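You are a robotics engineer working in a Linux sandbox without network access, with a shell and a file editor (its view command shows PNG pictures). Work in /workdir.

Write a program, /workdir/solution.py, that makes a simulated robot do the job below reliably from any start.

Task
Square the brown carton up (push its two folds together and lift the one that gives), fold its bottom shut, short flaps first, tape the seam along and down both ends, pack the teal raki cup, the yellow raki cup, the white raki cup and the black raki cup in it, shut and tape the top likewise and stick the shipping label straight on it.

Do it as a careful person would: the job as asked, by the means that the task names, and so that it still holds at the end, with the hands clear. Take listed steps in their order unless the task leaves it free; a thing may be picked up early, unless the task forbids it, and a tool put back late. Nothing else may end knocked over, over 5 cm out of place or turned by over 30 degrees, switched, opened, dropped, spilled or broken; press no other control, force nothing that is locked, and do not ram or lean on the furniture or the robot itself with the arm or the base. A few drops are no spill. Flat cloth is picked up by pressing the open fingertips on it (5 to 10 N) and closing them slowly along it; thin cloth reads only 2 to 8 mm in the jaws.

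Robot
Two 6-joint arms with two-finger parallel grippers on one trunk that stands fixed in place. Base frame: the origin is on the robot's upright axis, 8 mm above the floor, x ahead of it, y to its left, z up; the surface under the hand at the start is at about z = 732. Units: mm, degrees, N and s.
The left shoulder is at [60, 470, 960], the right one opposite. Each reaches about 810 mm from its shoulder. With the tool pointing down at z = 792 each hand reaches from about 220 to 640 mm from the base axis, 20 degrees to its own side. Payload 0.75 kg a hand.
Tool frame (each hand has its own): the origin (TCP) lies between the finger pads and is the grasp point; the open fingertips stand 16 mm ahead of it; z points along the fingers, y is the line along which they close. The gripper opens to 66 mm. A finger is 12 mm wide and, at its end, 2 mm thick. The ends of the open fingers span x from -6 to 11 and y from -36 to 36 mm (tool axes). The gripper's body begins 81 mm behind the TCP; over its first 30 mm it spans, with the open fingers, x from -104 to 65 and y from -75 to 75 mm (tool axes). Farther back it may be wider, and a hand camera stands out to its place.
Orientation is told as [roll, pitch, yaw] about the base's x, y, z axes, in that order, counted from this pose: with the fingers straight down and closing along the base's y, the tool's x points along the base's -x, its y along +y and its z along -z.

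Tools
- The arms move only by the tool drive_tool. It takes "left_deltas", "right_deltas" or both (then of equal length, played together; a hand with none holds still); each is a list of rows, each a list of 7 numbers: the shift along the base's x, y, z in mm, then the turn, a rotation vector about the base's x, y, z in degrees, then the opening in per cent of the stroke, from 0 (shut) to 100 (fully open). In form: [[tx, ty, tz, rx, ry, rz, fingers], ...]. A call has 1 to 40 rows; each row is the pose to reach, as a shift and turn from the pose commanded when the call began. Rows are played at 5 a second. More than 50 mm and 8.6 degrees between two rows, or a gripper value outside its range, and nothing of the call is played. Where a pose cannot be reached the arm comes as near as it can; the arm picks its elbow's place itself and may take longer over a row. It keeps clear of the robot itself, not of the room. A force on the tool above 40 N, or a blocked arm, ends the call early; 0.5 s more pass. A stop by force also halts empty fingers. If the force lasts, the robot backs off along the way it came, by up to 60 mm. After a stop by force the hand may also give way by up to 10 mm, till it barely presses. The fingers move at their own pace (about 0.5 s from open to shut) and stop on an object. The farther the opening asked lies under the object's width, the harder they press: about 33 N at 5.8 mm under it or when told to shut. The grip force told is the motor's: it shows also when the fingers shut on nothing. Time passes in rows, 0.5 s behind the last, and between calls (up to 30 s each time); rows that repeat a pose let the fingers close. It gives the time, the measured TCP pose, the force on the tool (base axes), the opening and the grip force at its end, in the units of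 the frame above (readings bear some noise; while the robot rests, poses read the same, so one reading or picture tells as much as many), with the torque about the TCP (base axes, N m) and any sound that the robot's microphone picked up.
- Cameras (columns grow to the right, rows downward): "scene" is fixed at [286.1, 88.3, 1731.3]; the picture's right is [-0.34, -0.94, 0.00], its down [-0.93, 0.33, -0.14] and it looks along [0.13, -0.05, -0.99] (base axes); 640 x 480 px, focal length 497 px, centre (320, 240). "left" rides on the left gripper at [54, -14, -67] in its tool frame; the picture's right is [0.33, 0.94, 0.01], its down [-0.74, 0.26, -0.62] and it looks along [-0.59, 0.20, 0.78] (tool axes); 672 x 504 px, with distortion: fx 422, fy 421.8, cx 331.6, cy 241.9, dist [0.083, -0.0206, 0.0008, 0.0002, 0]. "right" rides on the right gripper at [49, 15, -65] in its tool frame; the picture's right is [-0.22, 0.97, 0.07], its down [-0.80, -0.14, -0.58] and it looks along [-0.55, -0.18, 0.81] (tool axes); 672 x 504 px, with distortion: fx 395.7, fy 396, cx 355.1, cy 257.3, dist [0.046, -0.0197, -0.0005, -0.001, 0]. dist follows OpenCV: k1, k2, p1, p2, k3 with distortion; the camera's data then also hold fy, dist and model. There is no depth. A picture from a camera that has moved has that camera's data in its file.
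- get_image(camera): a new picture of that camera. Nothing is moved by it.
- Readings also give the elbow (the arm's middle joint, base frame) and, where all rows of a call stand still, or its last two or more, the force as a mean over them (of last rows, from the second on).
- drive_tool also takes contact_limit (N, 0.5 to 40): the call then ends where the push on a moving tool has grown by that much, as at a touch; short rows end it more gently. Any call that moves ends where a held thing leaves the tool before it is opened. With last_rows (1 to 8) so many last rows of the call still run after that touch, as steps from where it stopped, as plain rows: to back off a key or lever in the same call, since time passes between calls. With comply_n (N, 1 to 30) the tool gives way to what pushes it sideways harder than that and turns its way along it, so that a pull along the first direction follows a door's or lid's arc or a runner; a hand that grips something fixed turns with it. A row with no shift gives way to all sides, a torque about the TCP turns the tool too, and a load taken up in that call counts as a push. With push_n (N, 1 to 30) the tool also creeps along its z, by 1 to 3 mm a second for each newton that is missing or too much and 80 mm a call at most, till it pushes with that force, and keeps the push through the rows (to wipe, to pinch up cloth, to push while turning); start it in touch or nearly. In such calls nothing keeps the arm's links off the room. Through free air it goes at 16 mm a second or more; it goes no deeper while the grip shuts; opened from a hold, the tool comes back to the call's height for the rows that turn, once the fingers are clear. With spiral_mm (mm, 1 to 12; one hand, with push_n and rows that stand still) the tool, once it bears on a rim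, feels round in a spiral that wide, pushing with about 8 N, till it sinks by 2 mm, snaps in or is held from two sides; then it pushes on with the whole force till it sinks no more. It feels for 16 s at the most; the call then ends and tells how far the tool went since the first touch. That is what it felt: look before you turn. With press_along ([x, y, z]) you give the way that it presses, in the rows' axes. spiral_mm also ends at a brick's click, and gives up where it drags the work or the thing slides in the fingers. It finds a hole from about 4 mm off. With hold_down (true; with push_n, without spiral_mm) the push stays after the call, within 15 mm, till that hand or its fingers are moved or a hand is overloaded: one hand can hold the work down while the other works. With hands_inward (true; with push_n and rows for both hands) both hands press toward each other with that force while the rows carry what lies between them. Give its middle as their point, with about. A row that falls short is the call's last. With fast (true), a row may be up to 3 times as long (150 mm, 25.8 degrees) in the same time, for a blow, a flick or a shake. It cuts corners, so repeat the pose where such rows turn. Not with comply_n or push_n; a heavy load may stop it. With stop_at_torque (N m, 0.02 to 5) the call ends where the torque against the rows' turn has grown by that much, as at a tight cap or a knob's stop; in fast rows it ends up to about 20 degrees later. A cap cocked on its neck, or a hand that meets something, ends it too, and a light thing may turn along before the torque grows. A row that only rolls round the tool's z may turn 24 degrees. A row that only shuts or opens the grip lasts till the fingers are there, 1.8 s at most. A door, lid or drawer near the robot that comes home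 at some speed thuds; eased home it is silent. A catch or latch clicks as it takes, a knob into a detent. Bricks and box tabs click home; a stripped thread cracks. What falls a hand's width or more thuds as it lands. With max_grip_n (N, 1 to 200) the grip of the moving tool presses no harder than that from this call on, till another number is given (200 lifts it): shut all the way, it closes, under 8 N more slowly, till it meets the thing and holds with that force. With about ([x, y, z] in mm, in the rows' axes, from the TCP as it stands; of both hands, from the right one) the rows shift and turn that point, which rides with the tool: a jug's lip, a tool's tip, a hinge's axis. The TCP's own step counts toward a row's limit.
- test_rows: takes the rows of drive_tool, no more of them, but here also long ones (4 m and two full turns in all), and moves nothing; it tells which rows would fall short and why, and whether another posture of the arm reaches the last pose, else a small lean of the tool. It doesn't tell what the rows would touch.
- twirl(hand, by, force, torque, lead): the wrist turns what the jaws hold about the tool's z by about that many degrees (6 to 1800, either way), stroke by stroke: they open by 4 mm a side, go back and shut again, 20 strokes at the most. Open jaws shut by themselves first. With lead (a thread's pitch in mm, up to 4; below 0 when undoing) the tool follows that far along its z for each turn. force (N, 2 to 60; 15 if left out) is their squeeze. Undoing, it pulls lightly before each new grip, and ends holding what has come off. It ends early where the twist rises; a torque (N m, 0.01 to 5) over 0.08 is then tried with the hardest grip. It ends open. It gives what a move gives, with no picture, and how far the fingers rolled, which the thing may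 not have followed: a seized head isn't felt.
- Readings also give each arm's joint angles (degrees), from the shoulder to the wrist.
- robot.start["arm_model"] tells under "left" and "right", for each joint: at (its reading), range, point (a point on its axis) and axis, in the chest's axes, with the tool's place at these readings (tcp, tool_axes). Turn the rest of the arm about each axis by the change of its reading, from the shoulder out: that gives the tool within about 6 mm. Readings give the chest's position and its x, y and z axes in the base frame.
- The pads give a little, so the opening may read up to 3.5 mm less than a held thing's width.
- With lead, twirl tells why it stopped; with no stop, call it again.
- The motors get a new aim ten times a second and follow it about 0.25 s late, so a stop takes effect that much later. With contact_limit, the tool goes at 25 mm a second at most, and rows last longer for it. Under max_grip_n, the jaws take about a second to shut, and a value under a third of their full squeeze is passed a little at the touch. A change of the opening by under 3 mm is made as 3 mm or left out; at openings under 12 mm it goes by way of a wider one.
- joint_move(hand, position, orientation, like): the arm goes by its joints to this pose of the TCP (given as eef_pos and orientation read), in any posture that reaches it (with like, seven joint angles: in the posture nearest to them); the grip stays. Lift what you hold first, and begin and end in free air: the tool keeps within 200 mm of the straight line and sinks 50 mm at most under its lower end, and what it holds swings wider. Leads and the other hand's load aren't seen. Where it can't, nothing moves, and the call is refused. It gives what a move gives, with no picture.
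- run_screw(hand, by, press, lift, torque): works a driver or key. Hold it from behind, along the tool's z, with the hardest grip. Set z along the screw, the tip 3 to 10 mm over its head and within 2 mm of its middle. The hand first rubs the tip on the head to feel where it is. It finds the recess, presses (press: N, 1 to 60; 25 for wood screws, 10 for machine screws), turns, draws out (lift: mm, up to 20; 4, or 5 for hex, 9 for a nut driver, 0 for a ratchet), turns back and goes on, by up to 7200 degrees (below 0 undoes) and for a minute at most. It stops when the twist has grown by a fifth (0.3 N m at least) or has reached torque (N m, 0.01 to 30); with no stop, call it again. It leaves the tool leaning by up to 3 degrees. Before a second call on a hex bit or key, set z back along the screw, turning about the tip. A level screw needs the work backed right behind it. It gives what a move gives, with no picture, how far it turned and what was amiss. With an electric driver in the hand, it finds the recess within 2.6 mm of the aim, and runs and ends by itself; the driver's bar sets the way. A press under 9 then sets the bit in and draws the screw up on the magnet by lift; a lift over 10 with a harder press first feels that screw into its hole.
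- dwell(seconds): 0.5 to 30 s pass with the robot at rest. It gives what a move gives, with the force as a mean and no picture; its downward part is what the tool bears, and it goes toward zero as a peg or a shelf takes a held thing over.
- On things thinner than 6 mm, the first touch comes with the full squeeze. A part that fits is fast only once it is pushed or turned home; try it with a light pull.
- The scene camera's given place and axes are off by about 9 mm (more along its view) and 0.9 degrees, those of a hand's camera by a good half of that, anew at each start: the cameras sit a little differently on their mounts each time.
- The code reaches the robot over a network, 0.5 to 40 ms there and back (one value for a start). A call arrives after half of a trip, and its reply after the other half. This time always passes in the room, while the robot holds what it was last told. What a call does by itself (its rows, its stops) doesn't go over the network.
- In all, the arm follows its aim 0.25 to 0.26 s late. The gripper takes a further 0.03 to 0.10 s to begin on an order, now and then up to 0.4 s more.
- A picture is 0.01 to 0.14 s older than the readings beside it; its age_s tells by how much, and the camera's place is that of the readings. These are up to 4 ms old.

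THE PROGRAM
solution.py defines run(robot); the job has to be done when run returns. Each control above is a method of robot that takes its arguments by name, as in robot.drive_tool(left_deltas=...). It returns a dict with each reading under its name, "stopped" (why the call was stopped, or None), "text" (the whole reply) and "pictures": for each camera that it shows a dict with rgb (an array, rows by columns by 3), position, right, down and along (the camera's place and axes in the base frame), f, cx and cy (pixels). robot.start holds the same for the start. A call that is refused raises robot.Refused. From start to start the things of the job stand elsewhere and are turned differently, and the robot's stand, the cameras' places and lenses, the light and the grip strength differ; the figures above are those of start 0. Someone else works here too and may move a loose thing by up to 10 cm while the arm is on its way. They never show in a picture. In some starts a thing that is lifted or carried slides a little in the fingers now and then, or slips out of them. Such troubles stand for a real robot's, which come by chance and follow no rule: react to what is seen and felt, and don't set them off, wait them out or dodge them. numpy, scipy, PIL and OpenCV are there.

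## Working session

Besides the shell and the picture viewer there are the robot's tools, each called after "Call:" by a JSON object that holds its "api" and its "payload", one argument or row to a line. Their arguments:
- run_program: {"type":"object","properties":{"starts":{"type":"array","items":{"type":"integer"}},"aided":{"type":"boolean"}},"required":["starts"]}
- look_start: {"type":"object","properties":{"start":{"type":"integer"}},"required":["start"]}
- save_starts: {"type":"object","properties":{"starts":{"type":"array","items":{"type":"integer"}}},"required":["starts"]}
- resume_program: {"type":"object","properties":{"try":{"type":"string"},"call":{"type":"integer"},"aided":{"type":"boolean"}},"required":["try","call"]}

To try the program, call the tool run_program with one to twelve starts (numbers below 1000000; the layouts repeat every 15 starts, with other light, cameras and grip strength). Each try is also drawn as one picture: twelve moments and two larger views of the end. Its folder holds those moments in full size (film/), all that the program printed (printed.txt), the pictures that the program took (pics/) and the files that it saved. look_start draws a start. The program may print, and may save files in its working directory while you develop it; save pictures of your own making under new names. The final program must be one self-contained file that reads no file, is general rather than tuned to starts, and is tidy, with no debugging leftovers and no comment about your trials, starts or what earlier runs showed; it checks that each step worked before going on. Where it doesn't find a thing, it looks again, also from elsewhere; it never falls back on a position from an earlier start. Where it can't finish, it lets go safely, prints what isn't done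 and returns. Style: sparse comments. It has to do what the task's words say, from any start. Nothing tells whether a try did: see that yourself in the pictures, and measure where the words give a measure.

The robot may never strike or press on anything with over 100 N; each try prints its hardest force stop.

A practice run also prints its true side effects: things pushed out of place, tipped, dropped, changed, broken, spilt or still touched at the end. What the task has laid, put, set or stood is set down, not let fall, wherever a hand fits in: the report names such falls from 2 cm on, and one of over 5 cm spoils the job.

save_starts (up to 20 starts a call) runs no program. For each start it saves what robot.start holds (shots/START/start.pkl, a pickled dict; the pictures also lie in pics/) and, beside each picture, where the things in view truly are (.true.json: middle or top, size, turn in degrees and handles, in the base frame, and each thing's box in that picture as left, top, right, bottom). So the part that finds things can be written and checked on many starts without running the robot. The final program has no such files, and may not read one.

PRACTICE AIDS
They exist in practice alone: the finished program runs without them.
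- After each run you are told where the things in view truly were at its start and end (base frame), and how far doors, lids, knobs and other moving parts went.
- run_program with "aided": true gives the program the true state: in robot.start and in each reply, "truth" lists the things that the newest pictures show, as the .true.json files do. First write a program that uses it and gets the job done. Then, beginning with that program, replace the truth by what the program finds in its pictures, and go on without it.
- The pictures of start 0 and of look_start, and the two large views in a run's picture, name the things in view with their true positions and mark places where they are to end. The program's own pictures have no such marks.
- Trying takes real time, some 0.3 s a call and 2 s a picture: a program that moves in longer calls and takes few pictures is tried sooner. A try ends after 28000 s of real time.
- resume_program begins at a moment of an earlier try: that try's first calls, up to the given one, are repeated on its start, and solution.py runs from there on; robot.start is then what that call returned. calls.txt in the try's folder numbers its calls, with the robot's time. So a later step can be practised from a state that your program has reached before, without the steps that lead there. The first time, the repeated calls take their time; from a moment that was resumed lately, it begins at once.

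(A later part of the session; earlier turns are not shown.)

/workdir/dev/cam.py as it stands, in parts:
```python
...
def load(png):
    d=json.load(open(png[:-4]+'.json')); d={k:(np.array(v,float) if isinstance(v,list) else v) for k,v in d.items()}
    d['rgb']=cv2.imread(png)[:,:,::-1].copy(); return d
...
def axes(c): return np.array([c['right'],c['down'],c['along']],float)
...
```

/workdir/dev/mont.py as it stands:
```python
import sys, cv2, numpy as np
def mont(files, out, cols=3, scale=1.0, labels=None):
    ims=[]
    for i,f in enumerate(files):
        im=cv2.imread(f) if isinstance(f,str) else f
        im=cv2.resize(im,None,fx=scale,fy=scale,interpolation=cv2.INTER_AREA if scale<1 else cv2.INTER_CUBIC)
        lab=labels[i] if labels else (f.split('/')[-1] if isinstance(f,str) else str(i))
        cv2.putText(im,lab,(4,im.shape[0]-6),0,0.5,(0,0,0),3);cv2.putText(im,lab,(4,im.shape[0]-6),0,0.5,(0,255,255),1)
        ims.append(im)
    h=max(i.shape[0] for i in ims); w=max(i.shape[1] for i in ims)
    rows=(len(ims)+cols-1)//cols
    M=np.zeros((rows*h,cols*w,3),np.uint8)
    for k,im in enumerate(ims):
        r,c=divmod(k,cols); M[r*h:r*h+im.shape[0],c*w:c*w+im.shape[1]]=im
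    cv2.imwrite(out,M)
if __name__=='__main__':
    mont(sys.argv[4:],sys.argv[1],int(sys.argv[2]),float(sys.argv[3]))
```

View /workdir/view/a.png

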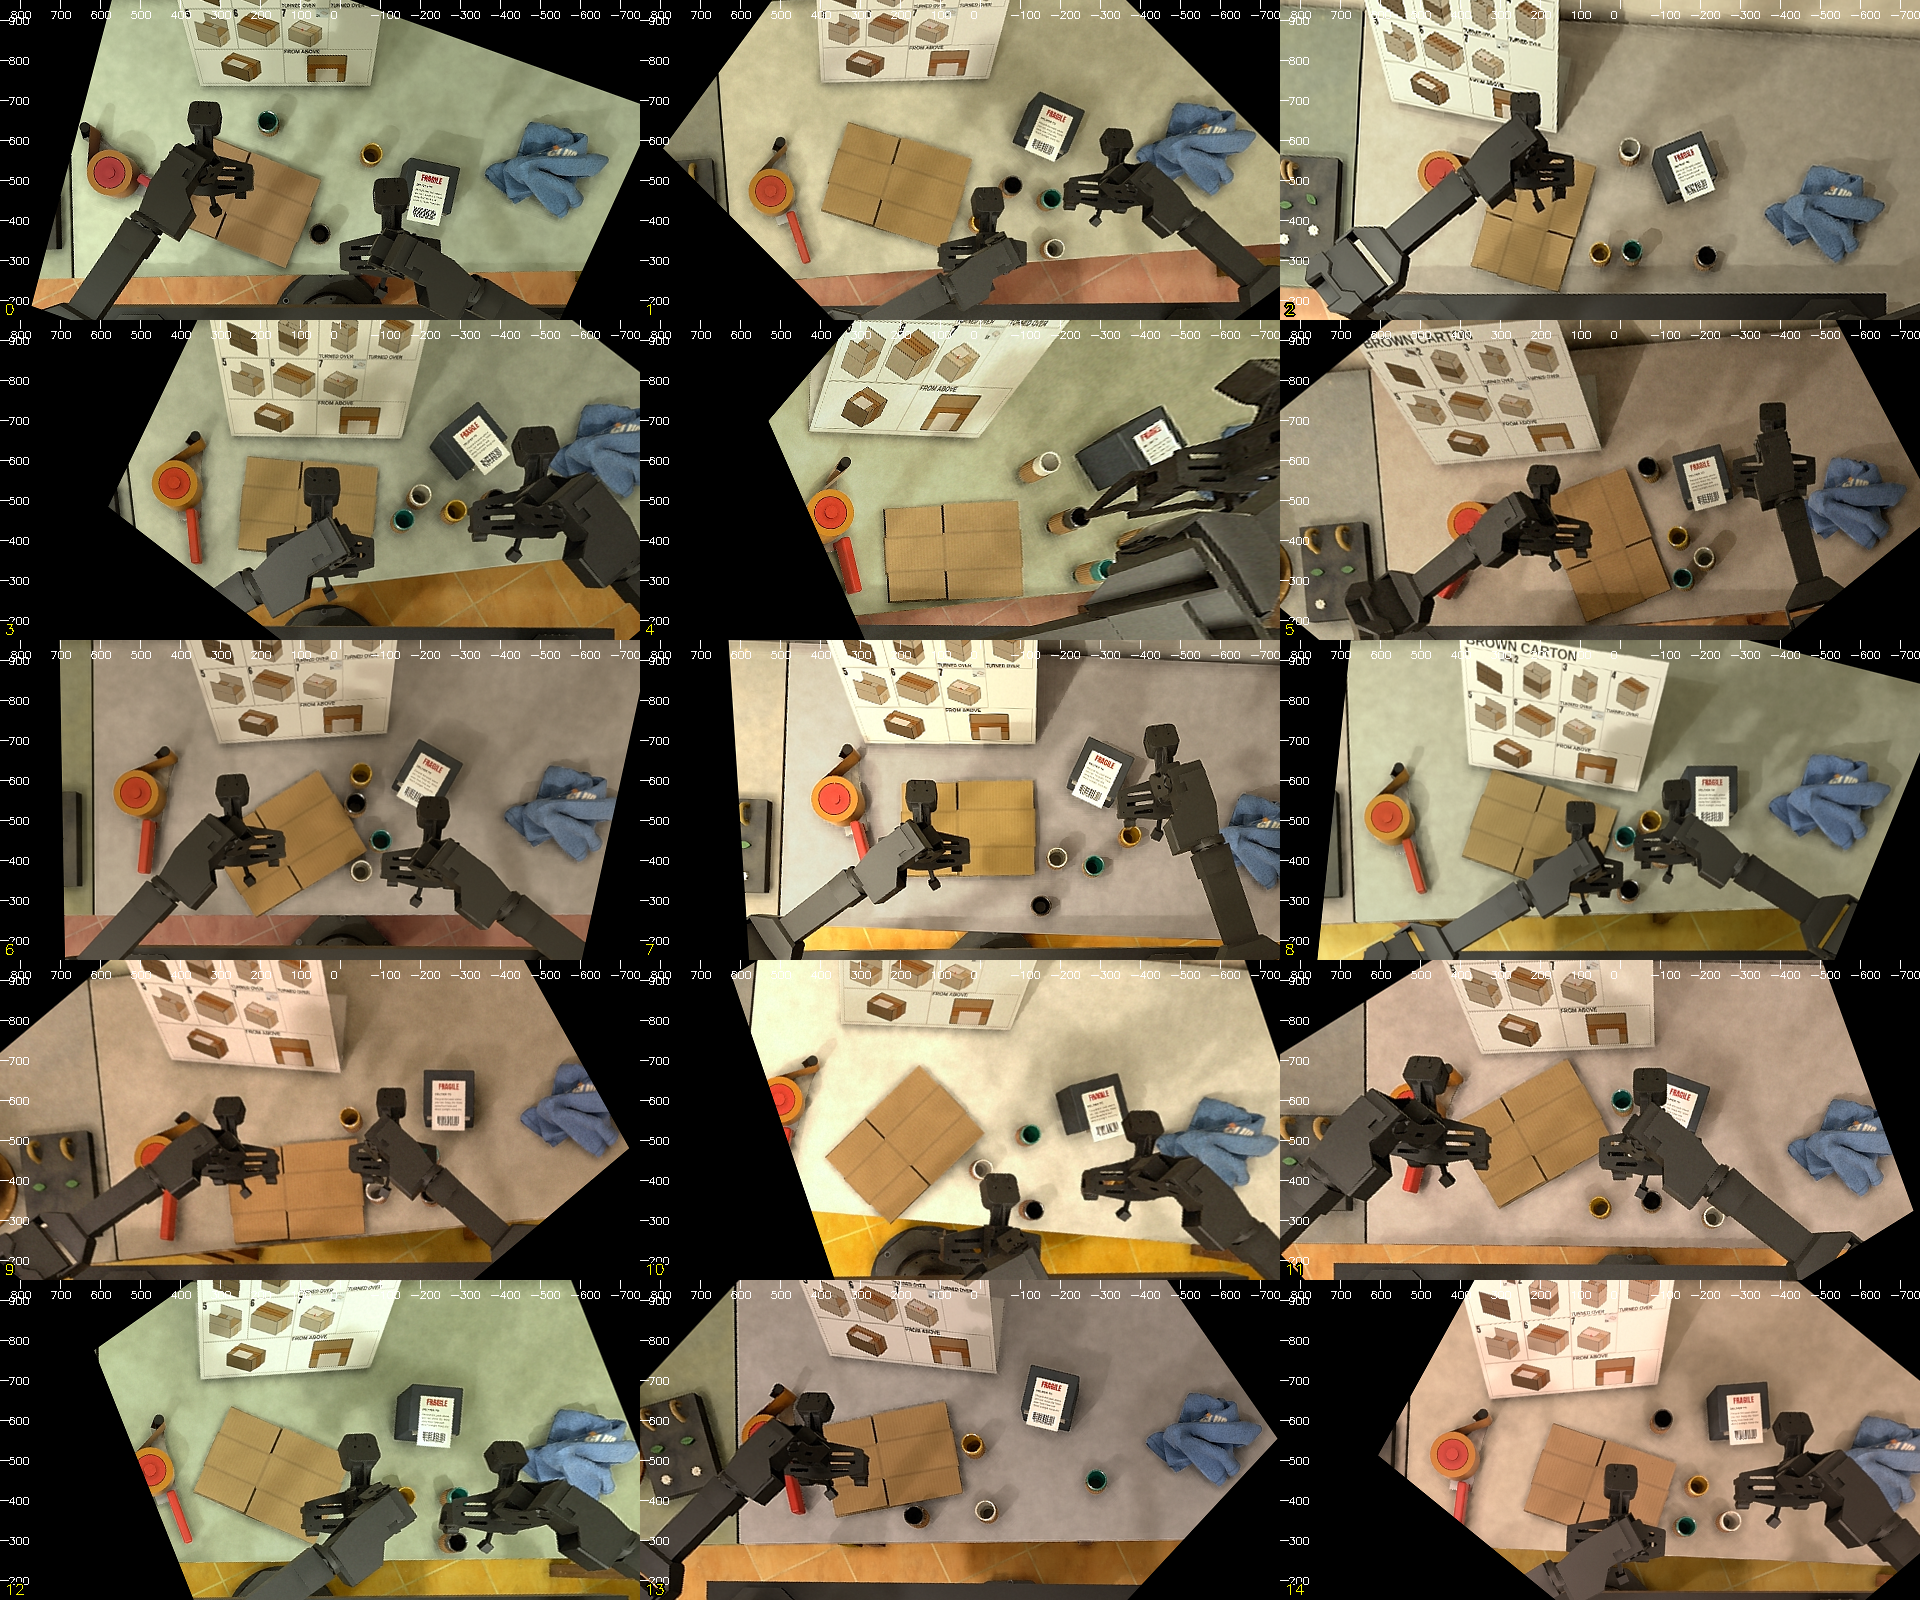

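```bash
cd /workdir; cat > dev/kin.py <<'E'
import numpy as np
from scipy.spatial.transform import Rotation as Rot
R0=np.diag([-1.,1.,-1.])
def rpy2R(o): return Rot.from_euler('xyz',o,degrees=True).as_matrix()@R0
def R2rpy(R): return Rot.from_matrix(R@R0.T).as_euler('xyz',degrees=True)
def Rx(a): a=np.radians(a);c,s=np.cos(a),np.sin(a); return np.array([[1,0,0],[0,c,-s],[0,s,c]])
def Ry(a): a=np.radians(a);c,s=np.cos(a),np.sin(a); return np.array([[c,0,s],[0,1,0],[-s,0,c]])
def Rz(a): a=np.radians(a);c,s=np.cos(a),np.sin(a); return np.array([[c,-s,0],[s,c,0],[0,0,1]])
SH={'left':np.array([60.,470,960]),'right':np.array([60.,-470,960])}
SG={'left':-1,'right':1}
LIM=np.array([[-175,175],[-104,70],[2,178],[-175,175],[-105,126],[-175,175.]])
def fk(h,q,full=False):
    s=SG[h]; A=Rz(s*q[0])@Ry(q[1]); e=SH[h]+A@[59.55,0,300]
    B=A@Ry(q[2]); w=e+B@[0,0,300]
    R=B@Rz(s*q[3])@Ry(q[4])@Rz(s*q[5]); p=w+R@[0,0,199.8]
    return (p,R,e,w) if full else (p,R)
def ik(h,p,R,flip=False):
    s=SG[h]; w=np.asarray(p,float)-R[:,2]*199.8-SH[h]
    hd=np.degrees(np.arctan2(w[1],w[0])); r=np.hypot(w[0],w[1]); d=np.hypot(r,w[2]); a=np.hypot(59.55,300);b=300.
    c=(a*a+d*d-b*b)/(2*a*d)
    if abs(c)>1: return None
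    th=np.degrees(np.arctan2(r,w[2])); u=th-np.degrees(np.arccos(c)); f=th+np.degrees(np.arccos(np.clip((b*b+d*d-a*a)/(2*b*d),-1,1)))
    q1=u-np.degrees(np.arctan2(59.55,300)); M=(Rz(hd)@Ry(f)).T@R
    q4=np.degrees(np.arccos(np.clip(M[2,2],-1,1))); q3=np.degrees(np.arctan2(M[1,2],M[0,2])); q5=np.degrees(np.arctan2(M[2,1],-M[2,0]))
    if flip: q4=-q4; q3=(q3+360)%360-180; q5=(q5+360)%360-180
    return np.array([s*hd,q1,f-q1,s*q3,q4,s*q5])
def ok(q,m=0): return q is not None and np.all(q>LIM[:,0]+m) and np.all(q<LIM[:,1]-m)
def frame(z,x):
    z=np.array(z,float);z/=np.linalg.norm(z);x=np.array(x,float);x-=z*(x@z);x/=np.linalg.norm(x);return np.c_[x,np.cross(z,x),z]
E
python3 - <<'E'
import sys; sys.path.insert(0,'dev')
from kin import *; import pickle
for s in range(5):
    d=pickle.load(open(f'shots/{s}/start.pkl','rb'))
    for h in('left','right'):
        q=np.delete(d['arm_model'][h]['at'],2); p,R=fk(h,q)
        c=d['pictures'][h]; Rt=rpy2R(d[h+'_orientation'])
        print(h,(p-d[h+'_eef_pos']).round(1),(R2rpy(R)-d[h+'_orientation']).round(2),(ik(h,p,R)-q).round(3), (Rt.T@(c['position']-d[h+'_eef_pos'])).round(1),(Rt.T@c['along']).round(2),(Rt.T@c['right']).round(2),c['f'],c['rgb'].shape)
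for s in range(5,15):
    d=pickle.load(open(f'shots/{s}/start.pkl','rb'))
    for h in('left','right'):
        c=d['pictures'][h]; Rt=rpy2R(d[h+'_orientation'])
        print(s,h,(Rt.T@(c['position']-d[h+'_eef_pos'])).round(1),(Rt.T@c['along']).round(2),(Rt.T@c['right']).round(2),c['f'],c['rgb'].shape,c.get('model'),c.get('dist'), d['pictures']['scene'].get('dist'))
from mont import mont
mont([f'shots/{s}/pics/000_{h}.png' for s in range(1,11) for h in('left','right')],'view/a.png',5,.6,[f'{s}{h}' for s in range(1,11) for h in('left','right')])
E
```

```text
left [-0.2 -0.1 -0.2] [ 0.04  0.09 -0.01] [ 0.  0.  0. -0.  0.  0.] [ 53.5 -14.6 -67.4] [-0.59  0.2   0.78] [0.33 0.94 0.01] 422.0 (504, 672, 3)
right [-0.1 -0.2 -0.1] [0.04 0.09 0.04] [ 0. -0. -0. -0.  0.  0.] [ 48.6  14.6 -63.8] [-0.55 -0.18  0.81] [-0.22  0.97  0.07] 395.7 (504, 672, 3)
left [-0.1 -0.1 -0.1] [ 0.02  0.05 -0.07] [ 0.  0. -0. -0.  0.  0.] [ 51.2  -9.1 -64.8] [-0.57  0.2   0.8 ] [ 0.26  0.96 -0.06] 435.6 (504, 672, 3)
right [ 0.  -0.1  0.1] [-0.02 -0.01  0.04] [ 0.  0. -0. -0.  0.  0.] [ 52.   14.5 -67.5] [-0.57 -0.15  0.8 ] [-0.25  0.97  0.  ] 369.2 (504, 672, 3)
left [ 0.  -0.1  0.2] [-0.04  0.06  0.01] [-0.  0. -0. -0.  0.  0.] [ 49.  -18.9 -66.3] [-0.61  0.17  0.78] [ 0.21  0.98 -0.05] 388.8 (504, 672, 3)
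right [ 0.  -0.1 -0.1] [-0.03  0.04  0.09] [-0.  0. -0. -0.  0. -0.] [ 47.8  14.8 -63.3] [-0.53 -0.12  0.84] [-0.16  0.99  0.03] 421.2 (504, 672, 3)
left [-0.1  0.1  0. ] [-0.05  0.02 -0.07] [ 0.  0. -0.  0.  0.  0.] [ 48.6 -12.6 -66.8] [-0.62  0.21  0.75] [ 0.31  0.95 -0.01] 364.5 (504, 672, 3)
right [ 0.   0.1 -0.1] [-0.04  0.05  0.03] [-0.  0. -0.  0.  0. -0.] [ 50.2  14.6 -62.5] [-0.59 -0.22  0.77] [-0.26  0.96  0.08] 369.1 (504, 672, 3)
left [ 0.1 -0.1 -0. ] [ 0.02  0.09 -0.05] [-0.  0.  0.  0. -0.  0.] [ 53.3 -16.3 -65.9] [-0.59  0.09  0.8 ] [ 0.14  0.99 -0.01] 381.4 (504, 672, 3)
right [-0.4 -0.1 -0.2] [-0.04  0.07 -0.02] [ 0.  0. -0.  0.  0.  0.] [ 51.1   7.1 -67.2] [-0.63 -0.21  0.75] [-0.28  0.96  0.04] 403.7 (504, 672, 3)
5 left [ 49.  -18.4 -67.5] [-0.53  0.2   0.82] [ 0.25  0.97 -0.07] 399.7 (504, 672, 3) radial [ 0.0436  0.0107 -0.0007 -0.001   0.    ] None
5 right [ 55.3  16.3 -66.9] [-0.63 -0.1   0.77] [-0.28  0.96 -0.1 ] 412.0 (504, 672, 3) radial [ 0.0346 -0.0077  0.0005 -0.0014  0.    ] None
6 left [ 54.  -17.4 -69.5] [-0.57  0.21  0.79] [ 0.28  0.96 -0.05] 370.8 (504, 672, 3) radial [ 0.0928 -0.0539  0.0012 -0.0001  0.    ] None
6 right [ 53.8  11.  -64.8] [-0.58 -0.1   0.81] [-0.28  0.96 -0.09] 368.8 (504, 672, 3) radial [ 0.0477 -0.0161 -0.0005  0.0003  0.    ] None
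7 left [ 53.4 -10.  -68.7] [-0.61  0.22  0.76] [ 0.28  0.96 -0.05] 418.7 (504, 672, 3) radial [ 0.0449  0.0032  0.0004 -0.0013  0.    ] None
7 right [ 44.9   9.6 -63.2] [-0.59 -0.21  0.78] [-0.36  0.93 -0.02] 343.5 (504, 672, 3) radial [ 0.0771 -0.0217 -0.002  -0.      0.    ] None
8 left [ 45.  -12.2 -67.1] [-0.62  0.17  0.77] [ 0.19  0.98 -0.06] 393.8 (504, 672, 3) radial [ 0.0437 -0.0103 -0.0016 -0.0009  0.    ] None
8 right [ 45.7  17.8 -62.2] [-0.55 -0.2   0.81] [-0.24  0.97  0.08] 428.2 (504, 672, 3) radial [ 0.0716 -0.0048  0.0001  0.0019  0.    ] None
9 left [ 52.9 -10.7 -67.7] [-0.62  0.13  0.78] [0.27 0.96 0.06] 438.3 (504, 672, 3) radial [ 0.0476 -0.0136 -0.0001  0.0008  0.    ] None
9 right [ 48.6  16.5 -68.5] [-0.6  -0.1   0.79] [-0.26  0.96 -0.07] 374.0 (504, 672, 3) radial [ 0.0305  0.0041  0.0013 -0.0016  0.    ] None
10 left [ 47.4 -20.1 -65.2] [-0.63  0.11  0.77] [0.29 0.95 0.09] 361.3 (504, 672, 3) radial [ 0.0642 -0.011   0.0005 -0.0004  0.    ] None
10 right [ 51.   18.9 -63.2] [-0.58 -0.22  0.78] [-0.22  0.97  0.12] 352.9 (504, 672, 3) radial [ 0.0224 -0.0051 -0.0003  0.0003  0.    ] None
11 left [ 49.4 -17.8 -66.2] [-0.62  0.11  0.78] [ 0.16  0.99 -0.01] 364.9 (504, 672, 3) radial [ 0.0607 -0.0354 -0.0001 -0.      0.    ] None
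11 right [ 50.5  20.  -64.2] [-0.65 -0.14  0.75] [-0.25  0.97 -0.03] 380.1 (504, 672, 3) radial [ 0.0359 -0.0015 -0.0003  0.0017  0.    ] None
12 left [ 45.2 -12.4 -66.3] [-0.61  0.2   0.77] [ 0.21  0.97 -0.09] 338.9 (504, 672, 3) radial [ 0.0676 -0.0335 -0.0007  0.0001  0.    ] None
12 right [ 50.    7.  -67.2] [-0.54 -0.18  0.82] [-0.19  0.98  0.09] 359.4 (504, 672, 3) radial [ 0.0479  0.011  -0.0021 -0.002   0.    ] None
13 left [ 47.5  -9.7 -68.5] [-0.56  0.17  0.81] [ 0.21  0.98 -0.07] 351.0 (504, 672, 3) radial [ 0.0717 -0.0323  0.0015 -0.0003  0.    ] None
13 right [ 54.8  11.2 -65.5] [-0.56 -0.11  0.82] [-0.27  0.96 -0.05] 388.4 (504, 672, 3) radial [ 0.0337 -0.0059 -0.0006 -0.0014  0.    ] None
14 left [ 47.8 -11.9 -69.9] [-0.58  0.2   0.79] [ 0.29  0.96 -0.03] 418.7 (504, 672, 3) radial [ 0.0566 -0.0287 -0.0002 -0.0003  0.    ] None
14 right [ 49.3  18.2 -63.3] [-0.56 -0.13  0.82] [-0.25  0.97 -0.01] 370.2 (504, 672, 3) radial [ 0.0763 -0.0199 -0.0019  0.0003  0.    ] None
```

View /workdir/view/a.png

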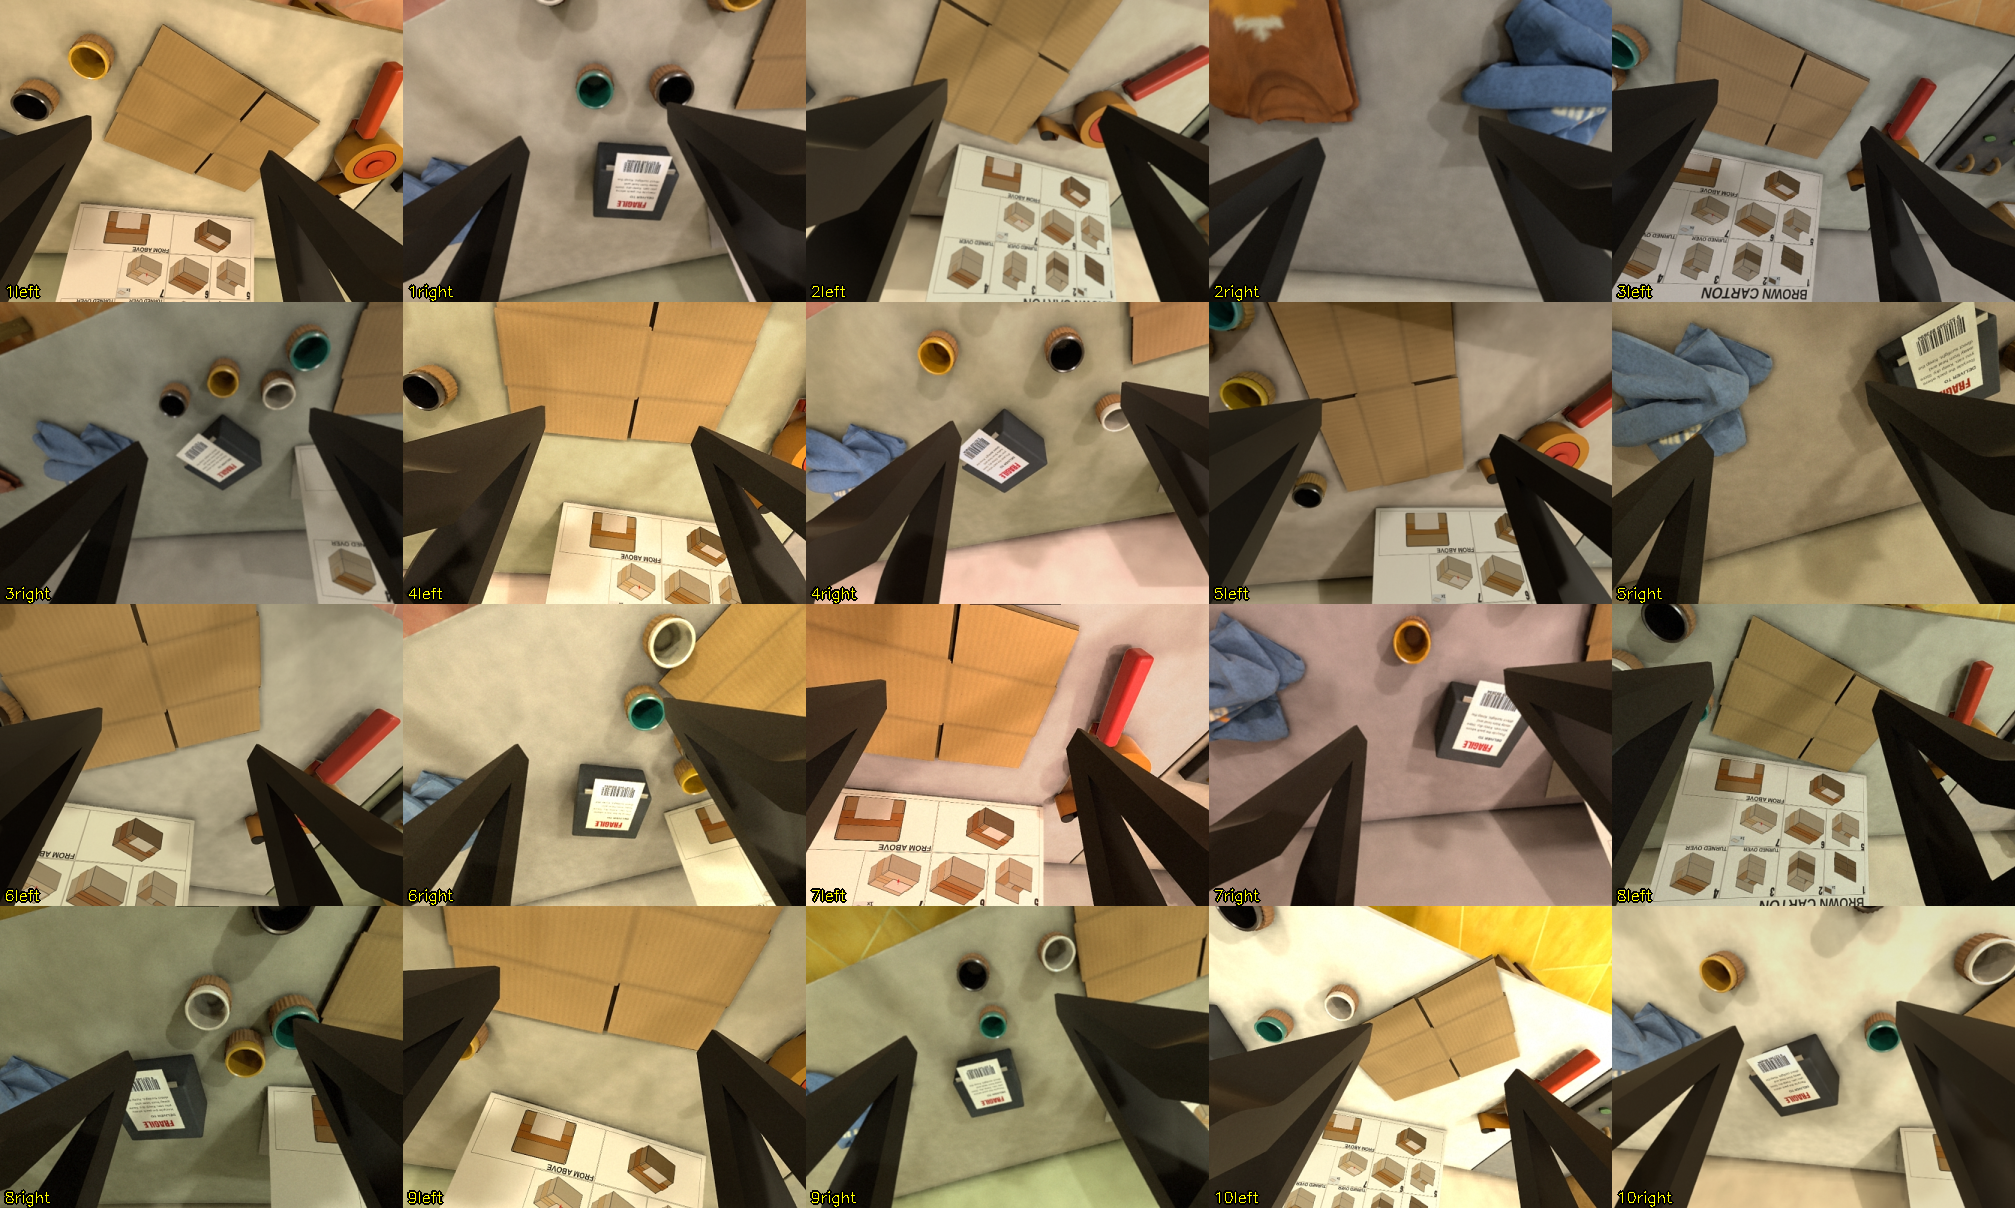

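```bash
cd /workdir; cat > dev/ex.py <<'E'
import numpy as np, cv2, time, os, sys, json, pickle
from kin import *
from cam import *
np.set_printoptions(precision=1,suppress=True,linewidth=200)
H=('left','right')
class B:
    def __init__(s,robot,verbose=True):
        s.r=robot; s.last=robot.start; s.verbose=verbose; s.log=[]; s.n=0
        s.cmd={h:s.meas(h) for h in H}
        s.g={h:min(100,s.last[h+'_width']/66*100) for h in H}
        for h in H:
            if s.last[h+'_gripper_force']>5: s.g[h]=0
        s.mount={}
        for h in H:
            c=robot.start['pictures'].get(h)
            if c is None: continue
            p,R=s.meas(h); s.mount[h]=(R.T@(c['position']-p),R.T@axes(c).T)
    def meas(s,h): return np.array(s.last[h+'_eef_pos'],float),rpy2R(s.last[h+'_orientation'])
    def q(s,h): return np.delete(np.array(s.last[h+'_joint angles'],float),2)
    def F(s,h): return np.array(s.last[h+'_ft_force'])
    def show(s,hs,tag=''):
        L=s.last
        for h in hs:
            p,R=s.meas(h); pc,Rc=s.cmd[h]
            print(f"#{s.n} {L['clock']:.1f} {tag} {h[0].upper()} cmd {pc} err {p-pc} rot {Rot.from_matrix(R@Rc.T).as_rotvec(degrees=True)} F {s.F(h)} M {L[h+'_moment']} w {L[h+'_width']} gf {L[h+'_gripper_force']} q {s.q(h)}")
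        ex=[l for l in L['text'].split('\n') if not l.startswith(('left_','right_','chest','clock')) and 'joints allow' not in l]
        if ex or L['stopped']: print('    >>',L['stopped'],ex)
    def play(s,paths,tag='',**kw):
        n=max(len(v) for v in paths.values())
        paths={h:list(v)+[v[-1]]*(n-len(v)) for h,v in paths.items()}
        for k in range(0,n,40):
            a={}
            for h,v in paths.items():
                p0,Ra=s.cmd[h]
                a[h+'_deltas']=[[float(x) for x in (*(p-p0),*Rot.from_matrix(R@Ra.T).as_rotvec(degrees=True),g)] for p,R,g in v[k:k+40]]
            s.last=s.r.drive_tool(**a,**kw); s.n+=1
            for h,v in paths.items():
                p,R,g=v[k:k+40][-1]; s.cmd[h]=(p,R); s.g[h]=g
            s.log.append(({h:s.cmd[h] for h in H},{k:v for k,v in s.last.items() if k!='pictures'}))
            if s.verbose: s.show(paths.keys(),tag)
            if s.last['stopped']:
                for h in paths: s.cmd[h]=s.meas(h)
                break
        return s.last
    def line(s,h,wps,step=40,astep=8,n=None):
        p0,Ra=s.cmd[h]; g0=s.g[h]; out=[]
        for w in wps:
            p=p0 if w[0] is None else np.array(w[0],float); R=Ra if len(w)<2 or w[1] is None else w[1]; g=g0 if len(w)<3 or w[2] is None else w[2]
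            rv=Rot.from_matrix(R@Ra.T).as_rotvec(degrees=True)
            m=n or int(max(1,np.ceil(np.linalg.norm(p-p0)/step),np.ceil(np.linalg.norm(rv)/astep)))
            out+=[(p0+(p-p0)*k/m,Rot.from_rotvec(rv*k/m,degrees=True).as_matrix()@Ra,g) for k in range(1,m+1)]
            p0,Ra,g0=p,R,g
        return out
    def go(s,h,p=None,R=None,g=None,step=40,astep=8,hold=0,tag='',**kw):
        P=s.line(h,[(p,R,g)],step,astep); return s.play({h:P+[P[-1]]*hold},tag,**kw)
    def go2(s,T,step=40,astep=8,hold=0,tag='',**kw):
        n=max(len(s.line(h,[w],step,astep)) for h,w in T.items())
        P={h:s.line(h,[w],n=n) for h,w in T.items()}
        return s.play({h:v+[v[-1]]*hold for h,v in P.items()},tag,**kw)
    def jpath(s,h,q1,g=None,step=45,astep=8):
        g=s.g[h] if g is None else g
        q0=min((ik(h,*s.cmd[h],f) for f in(0,1)),key=lambda q:np.abs(q-s.q(h)).sum())
        for n in range(1,200):
            P=[fk(h,q0+(q1-q0)*k/n) for k in range(n+1)]
            if all(np.linalg.norm(a[0]-b[0])<step and Rot.from_matrix(a[1]@b[1].T).magnitude()<np.radians(astep) for a,b in zip(P,P[1:])): break
        return [(p,R,g) for p,R in P[1:]]
    def jgo(s,h,p,R,g=None,flip=False,**kw):
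        q=ik(h,p,R,flip); assert ok(q),(h,p,q)
        return s.play({h:s.jpath(h,q,g)},**kw)
    def pic(s,cam,name=None):
        r=s.r.get_image(camera=cam); s.n+=1; c=r['pictures'][cam]; s.truth={t['name'].replace('brown carton ',''):t for t in r.get('truth',[])}
        if name:
            os.makedirs('my',exist_ok=True)
            cv2.imwrite(f'my/{name}.png',c['rgb'][:,:,::-1])
            d={k:(v.tolist() if isinstance(v,np.ndarray) else v) for k,v in c.items() if k!='rgb'}
            d['state']={k:v for k,v in s.last.items() if k not in('pictures','text','truth','arm_model')}; d['truth']=s.truth
            json.dump(d,open(f'my/{name}.json','w'))
        return c
    def viewpose(s,h,target,az,el,d):
        R=Rz(az)@Ry(el-54)@R0
        t,M=s.mount[h]
        dirn=R@np.array([-.5,-t[1]/100,.87]); dirn/=np.linalg.norm(dirn)
        return np.array(target,float)-dirn*d-R@t,R
E
cat > solution.py <<'E'
import sys; sys.path.insert(0,'/workdir/dev')
from ex import *
def run(robot):
    b=B(robot); k=0
    def view(h,t,az,el,d):
        nonlocal k
        p,R=b.viewpose(h,t,az,el,d); q=ik(h,p,R)
        up=p.copy(); up[2]=max(p[2],900)
        if not ok(q,2) or not ok(ik(h,up,R)): print('skip',az,el,d,q); return
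        c=b.cmd[h][0].copy(); c[2]=max(c[2],900); b.go(h,c)
        b.jgo(h,up,R); b.go(h,p,hold=2); b.pic(h,f'v{k:02d}'); k+=1
    nose=[578,492,760]
    view('left',[470,500,760],0,90,330)
    view('left',nose,0,90,160)
    view('left',nose,90,35,170)
    view('left',nose,60,30,150)
    view('left',nose,135,55,150)
    view('left',[470,500,760],80,35,300)
    view('left',nose,-90,35,170)
    view('left',nose,-130,55,150)
    view('left',[420,490,760],-80,35,250)
    view('left',[790,220,860],0,30,330)
    view('left',[480,360,740],-90,35,140)
    b.go('left',[400,500,950])
    view('right',[540,-130,800],-20,25,160)
    view('right',[550,-135,800],70,30,190)
    view('right',[550,-135,800],-20,80,190)
    view('right',[432,-163,760],60,40,170)
    view('right',[460,30,740],90,35,140)
    view('right',[370,180,740],0,30,180)
    b.pic('scene','s')
E
```

```text
(no output)
```

Call:
{"api": "run_program", "payload": {
  "starts": [1],
  "aided": true
}}

```text
start 1: the program ran to its end; ended at 64 s after 54 calls; force stops 0; side effects: none; picture: runs/004_start1/film.png
truly, at the start (base frame, mm): teal raki cup middle [432.0, -163.0, 759.0], turned 63.0 degrees; brown carton inside top [460.0, 289.0, 808.0], turned -108.0 degrees; yellow raki cup middle [378.0, 8.0, 759.0], turned -8.0 degrees; white raki cup middle [311.0, -171.0, 759.0], turned 150.0 degrees; black raki cup middle [465.0, -69.0, 759.0], turned 8.0 degrees; shipping label middle [581.0, -146.0, 809.0], turned -113.0 degrees; label feeder middle [605.0, -157.0, 772.0], turned -113.0 degrees; brown carton back bottom flap middle [378.0, 168.0, 745.0], turned to 0.0 degrees (shut 90.0, open 0.0); brown carton right bottom flap middle [374.0, 143.0, 738.0], turned to -0.0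 degrees (shut 90.0, open 0.0); brown carton right wall middle [448.0, 119.0, 738.0], turned to 2.0 degrees (shut 90.0, open 0.0); brown carton right top flap middle [522.0, 96.0, 738.0], turned to -0.0 degrees (shut 90.0, open 0.0); brown carton back wall middle [456.0, 143.0, 745.0], turned to 178.0 degrees (shut 90.0, open 0.0); brown carton back top flap middle [533.0, 119.0, 745.0], turned to 0.0 degrees (shut 90.0, open 0.0); brown carton front bottom flap middle [421.0, 301.0, 736.0], turned to 0.0 degrees (shut 90.0, open 0.0); brown carton left bottom flap middle [432.0, 324.0, 742.0], turned to 0.0 degrees (shut 90.0, open 0.0); brown carton left wall middle [506.0, 301.0, 742.0], turned to 2.0 degrees (shut 90.0, open 0.0)
truly, at the end (base frame, mm): brown carton middle [498.0, 277.0, 736.0], turned -108.0 degrees; teal raki cup middle [432.0, -163.0, 759.0], turned 63.0 degrees; brown carton inside top [460.0, 289.0, 808.0], turned -108.0 degrees; yellow raki cup middle [378.0, 8.0, 759.0], turned -8.0 degrees; white raki cup middle [311.0, -171.0, 759.0], turned 150.0 degrees; black raki cup middle [465.0, -69.0, 759.0], turned 8.0 degrees; shipping label middle [581.0, -146.0, 809.0], turned -113.0 degrees; brown carton right top flap middle [522.0, 96.0, 738.0], turned to -0.0 degrees (shut 90.0, open 0.0); brown carton right wall middle [448.0, 119.0, 738.0], turned to 2.0 degrees (shut 90.0, open 0.0); brown carton back top flap middle [533.0, 119.0, 745.0], turned to 0.0 degrees (shut 90.0, open 0.0); brown carton back wall middle [456.0, 143.0, 745.0], turned to 178.0 degrees (shut 90.0, open 0.0); red tape gun middle [423.0, 497.0, 763.0], turned 18.0 degrees; brown carton back bottom flap middle [378.0, 168.0, 745.0], turned to 0.0 degrees (shut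 90.0, open 0.0); label feeder middle [605.0, -157.0, 772.0], turned -113.0 degrees; brown carton left bottom flap middle [432.0, 324.0, 742.0], turned to 0.0 degrees (shut 90.0, open 0.0); clay rosette middle [337.0, 699.0, 764.0], turned -86.0 degrees
truly, parts that move: brown carton back bottom flap turns from 90 (shut) to 0 (open) degrees: 0 at the start, 0 to 0 on the way, 0 at the end; brown carton right bottom flap turns from 90 (shut) to 0 (open) degrees: -0 at the start, -0 to -0 on the way, -0 at the end; brown carton right wall turns from 90 (shut) to 0 (open) degrees: 2 at the start, 2 to 2 on the way, 2 at the end; brown carton right top flap turns from 90 (shut) to 0 (open) degrees: -0 at the start, -0 to -0 on the way, -0 at the end; brown carton back wall turns from 90 (shut) to 0 (open) degrees: 178 at the start, 178 to 178 on the way, 178 at the end; brown carton back top flap turns from 90 (shut) to 0 (open) degrees: 0 at the start, 0 to 0 on the way, 0 at the end; brown carton front bottom flap turns from 90 (shut) to 0 (open) degrees: 0 at the start, 0 to 0 on the way, 0 at the end; brown carton left bottom flap turns from 90 (shut) to 0 (open) degrees: 0 at the start, 0 to 0 on the way, 0 at the end
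.2 q [  1.3  19.7  97.5  21.   66.6 -97.7]
#35 45.2  L cmd [476.4 395.6 787.1] err [-2.2  1.1  6. ] rot [-0.6  1.5 -0.4] F [0.9 0.4 0.7] M [0.0, 0.04, -0.01] w 66.1 gf 0.1 q [   0.9   30.4  103.4   25.7   50.5 -106.6]
#37 47.0  L cmd [400. 500. 950.] err [-2.3 -2.5 -5.1] rot [-1.2  3.  -0.1] F [-0.9 -0.3 -0.3] M [-0.01, -0.01, 0.08] w 66.1 gf 0.0 q [ -15.5    5.2  108.6   19.2   75.5 -111.5]
#38 47.7  R cmd [ 386.9 -153.   978.2] err [0. 0. 0.] rot [0. 0. 0.] F [0.5 0.5 0.3] M [-0.01, 0.03, 0.04] w 66.1 gf 0.0 q [44.1 21.  76.8  0.  83.6 43.8]
#39 49.5  R cmd [ 488.9 -102.5  900. ] err [-0.9 -4.8 -2.5] rot [-0.4  0.1  0.6] F [-2.8 -2.1  0.8] M [-0.07, 0.06, 0.01] w 66.1 gf 0.0 q [ 49.6  38.4  68.3 -29.9  65.8  79.6]
#40 50.9  R cmd [ 488.9 -102.5  848. ] err [ 2.8 -0.7  3.1] rot [ 0.2 -0.6  0.2] F [0.  0.8 0.8] M [-0.03, 0.04, -0.01] w 66.1 gf 0.0 q [ 49.6  42.5  70.2 -31.9  60.   84. ]
#42 51.9  R cmd [ 488.9 -102.5  900. ] err [ -0.2  -5.1 -17.5] rot [-1.5  0.6  0. ] F [ 0.7 -0.4 -1.1] M [0.0, -0.02, 0.03] w 66.1 gf 0.0 q [ 49.6  40.3  67.7 -30.3  65.8  80.3]
#43 55.2  R cmd [ 511.8 -203.   900. ] err [-0.7 -0.4 -8.4] rot [0.2 2.3 0.4] F [ 3.6  1.3 -1.3] M [-0.02, 0.0, 0.01] w 66.1 gf 0.0 q [ 23.7  28.6  85.   22.9  53.6 -57.8]
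#44 56.3  R cmd [ 511.8 -203.   870.4] err [-1.1  0.1  3.8] rot [0.9 1.1 0.4] F [-0.2  0.   0.7] M [-0.04, -0.01, 0.01] w 66.1 gf 0.0 q [ 23.7  29.4  87.6  24.6  49.3 -60.4]
skip -20 80 190 None
#46 57.1  R cmd [ 511.8 -203.   900. ] err [ -5.9  -1.6 -13.7] rot [0.2 2.9 0.7] F [-0.1  0.8 -1. ] M [-0.01, -0.01, 0.02] w 66.1 gf 0.1 q [ 23.7  28.5  86.3  23.4  53.2 -58.5]
#47 58.2  R cmd [ 398.6 -201.3  900. ] err [-0.9 -0.5 -1.7] rot [0.5 1.6 0.6] F [ 1.5  0.6 -0.7] M [0.0, 0.02, 0.01] w 66.1 gf 0.0 q [ 35.1  13.6 105.4   9.5  49.8 -30.8]
#48 59.5  R cmd [ 398.6 -201.3  828.4] err [ 1.3 -0.9  8. ] rot [0.8 0.6 0. ] F [-0.1 -0.2  0. ] M [-0.07, 0.03, -0.01] w 66.1 gf 0.1 q [ 35.1  19.9 109.9  11.1  38.1 -32.9]
#50 60.5  R cmd [ 398.6 -201.3  900. ] err [-5.  -3.5 -6.4] rot [0.  2.2 0.6] F [-0.7 -1.  -1.2] M [0.0, 0.01, 0.03] w 66.1 gf 0.1 q [ 35.1  13.5 106.4   9.5  49.6 -30.7]
#51 62.3  R cmd [454.5  -3.3 900. ] err [-0.7 -4.8 -4.5] rot [-0.5  1.9  0. ] F [-4.  -2.1 -0.8] M [-0.05, -0.01, -0.01] w 66.1 gf 0.0 q [ 44.9  49.1  46.   14.9  73.4 -47.7]
#52 63.8  R cmd [454.5  -3.3 784.3] err [ 0.9 -3.   2.8] rot [0.2 1.2 0.3] F [0.5 1.6 0.2] M [-0.05, 0.01, -0.02] w 66.1 gf 0.0 q [ 44.9  56.1  53.8  16.9  58.4 -52.7]
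skip 0 30 180 None
```

```bash
cd /workdir; python3 dev/mont.py view/a.png 3 1.0 runs/004_start1/my/v0[0-8].png;  python3 dev/mont.py view/b.png 3 1.0 runs/004_start1/my/v09.png runs/004_start1/my/v1*.png runs/004_start1/my/s.png; grep -h skip runs/004_start1/printed.txt; python3 -c "
import json
d=json.load(open('runs/004_start1/my/v00.json'))
for k,v in d['truth'].items(): print(v)"; ls runs/004_start1/pics | head -20
```

```text
skip 0 90 330 [ -0.9  52.5  23.9  -0.8 139.6  -1.4]
skip 0 90 160 None
skip -20 80 190 None
skip 0 30 180 None
{'name': 'teal raki cup', 'centre': [432.0, -163.0, 759.0], 'size': [47.0, 44.0, 49.0], 'yaw': 63.0, 'tilt': 0, 'foot_top_z': [734.0, 783.0]}
{'name': 'brown carton inside', 'top': [460.0, 289.0, 808.0], 'size': [178.0, 128.0], 'yaw': -108.0}
{'name': 'yellow raki cup', 'centre': [378.0, 8.0, 759.0], 'size': [47.0, 44.0, 49.0], 'yaw': -8.0, 'tilt': 0, 'foot_top_z': [734.0, 783.0]}
{'name': 'white raki cup', 'centre': [311.0, -171.0, 759.0], 'size': [47.0, 44.0, 49.0], 'yaw': 150.0, 'tilt': 0, 'foot_top_z': [734.0, 783.0]}
{'name': 'black raki cup', 'centre': [465.0, -69.0, 759.0], 'size': [47.0, 44.0, 49.0], 'yaw': 8.0, 'tilt': 0, 'foot_top_z': [734.0, 783.0]}
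{'name': 'shipping label', 'centre': [581.0, -146.0, 809.0], 'size': [76.0, 114.0, 0.0], 'yaw': -113.0, 'tilt': 0, 'foot_top_z': [809.0, 810.0]}
{'name': 'red tape gun', 'centre': [423.0, 497.0, 763.0], 'size': [307.0, 125.0, 58.0], 'yaw': 18.0, 'tilt': 0, 'foot_top_z': [734.0, 792.0], 'handles': [[339.0, 452.0, 763.0]]}
{'name': 'brown carton left wall', 'centre': [506.0, 301.0, 742.0], 'moves': 'turns', 'axis': [-0.95, 0.3, 0.0], 'pivot': [484.0, 234.0, 743.0], 'now': 2.0, 'shut_open': [90.0, 0.0]}
{'name': 'brown carton left top flap', 'centre': [579.0, 277.0, 742.0], 'handles': [[605.0, 269.0, 742.0]], 'moves': 'turns', 'axis': [0.3, 0.95, -0.03], 'pivot': [545.0, 288.0, 742.0], 'now': 0.0, 'shut_open': [90.0, 0.0]}
{'name': 'brown carton front top flap', 'centre': [576.0, 252.0, 736.0], 'handles': [[602.0, 244.0, 736.0]], 'moves': 'turns', 'axis': [-0.3, -0.95, 0.0], 'pivot': [542.0, 263.0, 736.0], 'now': 0.0, 'shut_open': [90.0, 0.0]}
{'name': 'brown carton left bottom flap', 'centre': [432.0, 324.0, 742.0], 'handles': [[399.0, 311.0, 743.0]], 'moves': 'turns', 'axis': [-0.3, -0.95, 0.03], 'pivot': [466.0, 313.0, 742.0], 'now': 0.0, 'shut_open': [90.0, 0.0]}
{'name': 'brown carton front bottom flap', 'centre': [421.0, 301.0, 736.0], 'handles': [[404.0, 339.0, 736.0]], 'moves': 'turns', 'axis': [0.3, 0.95, 0.0], 'pivot': [455.0, 290.0, 736.0], 'now': 0.0, 'shut_open': [90.0, 0.0]}
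{'name': 'loop handle', 'centre': [500.0, 710.0, 775.0], 'size': [63.0, 18.0, 35.0], 'yaw': 4.0, 'tilt': 0, 'foot_top_z': [758.0, 793.0]}
{'name': 'label feeder', 'centre': [605.0, -157.0, 772.0], 'size': [120.0, 118.0, 75.0], 'yaw': -113.0, 'tilt': 0, 'foot_top_z': [734.0, 809.0]}
{'name': 'brown carton back wall', 'centre': [456.0, 143.0, 745.0], 'moves': 'turns', 'axis': [-0.95, 0.3, 0.0], 'pivot': [427.0, 53.0, 743.0], 'now': 178.0, 'shut_open': [90.0, 0.0]}
{'name': 'brown carton back top flap', 'centre': [533.0, 119.0, 745.0], 'handles': [[559.0, 110.0, 745.0]], 'moves': 'turns', 'axis': [0.3, 0.95, 0.0], 'pivot': [499.0, 129.0, 745.0], 'now': 0.0, 'shut_open': [90.0, 0.0]}
000_left.json
000_left.png
000_right.json
000_right.png
000_scene.json
000_scene.png
005_left.json
005_left.png
009_left.json
009_left.png
014_left.json
014_left.png
019_left.json
019_left.png
024_left.json
024_left.png
029_left.json
029_left.png
033_left.json
033_left.png
```

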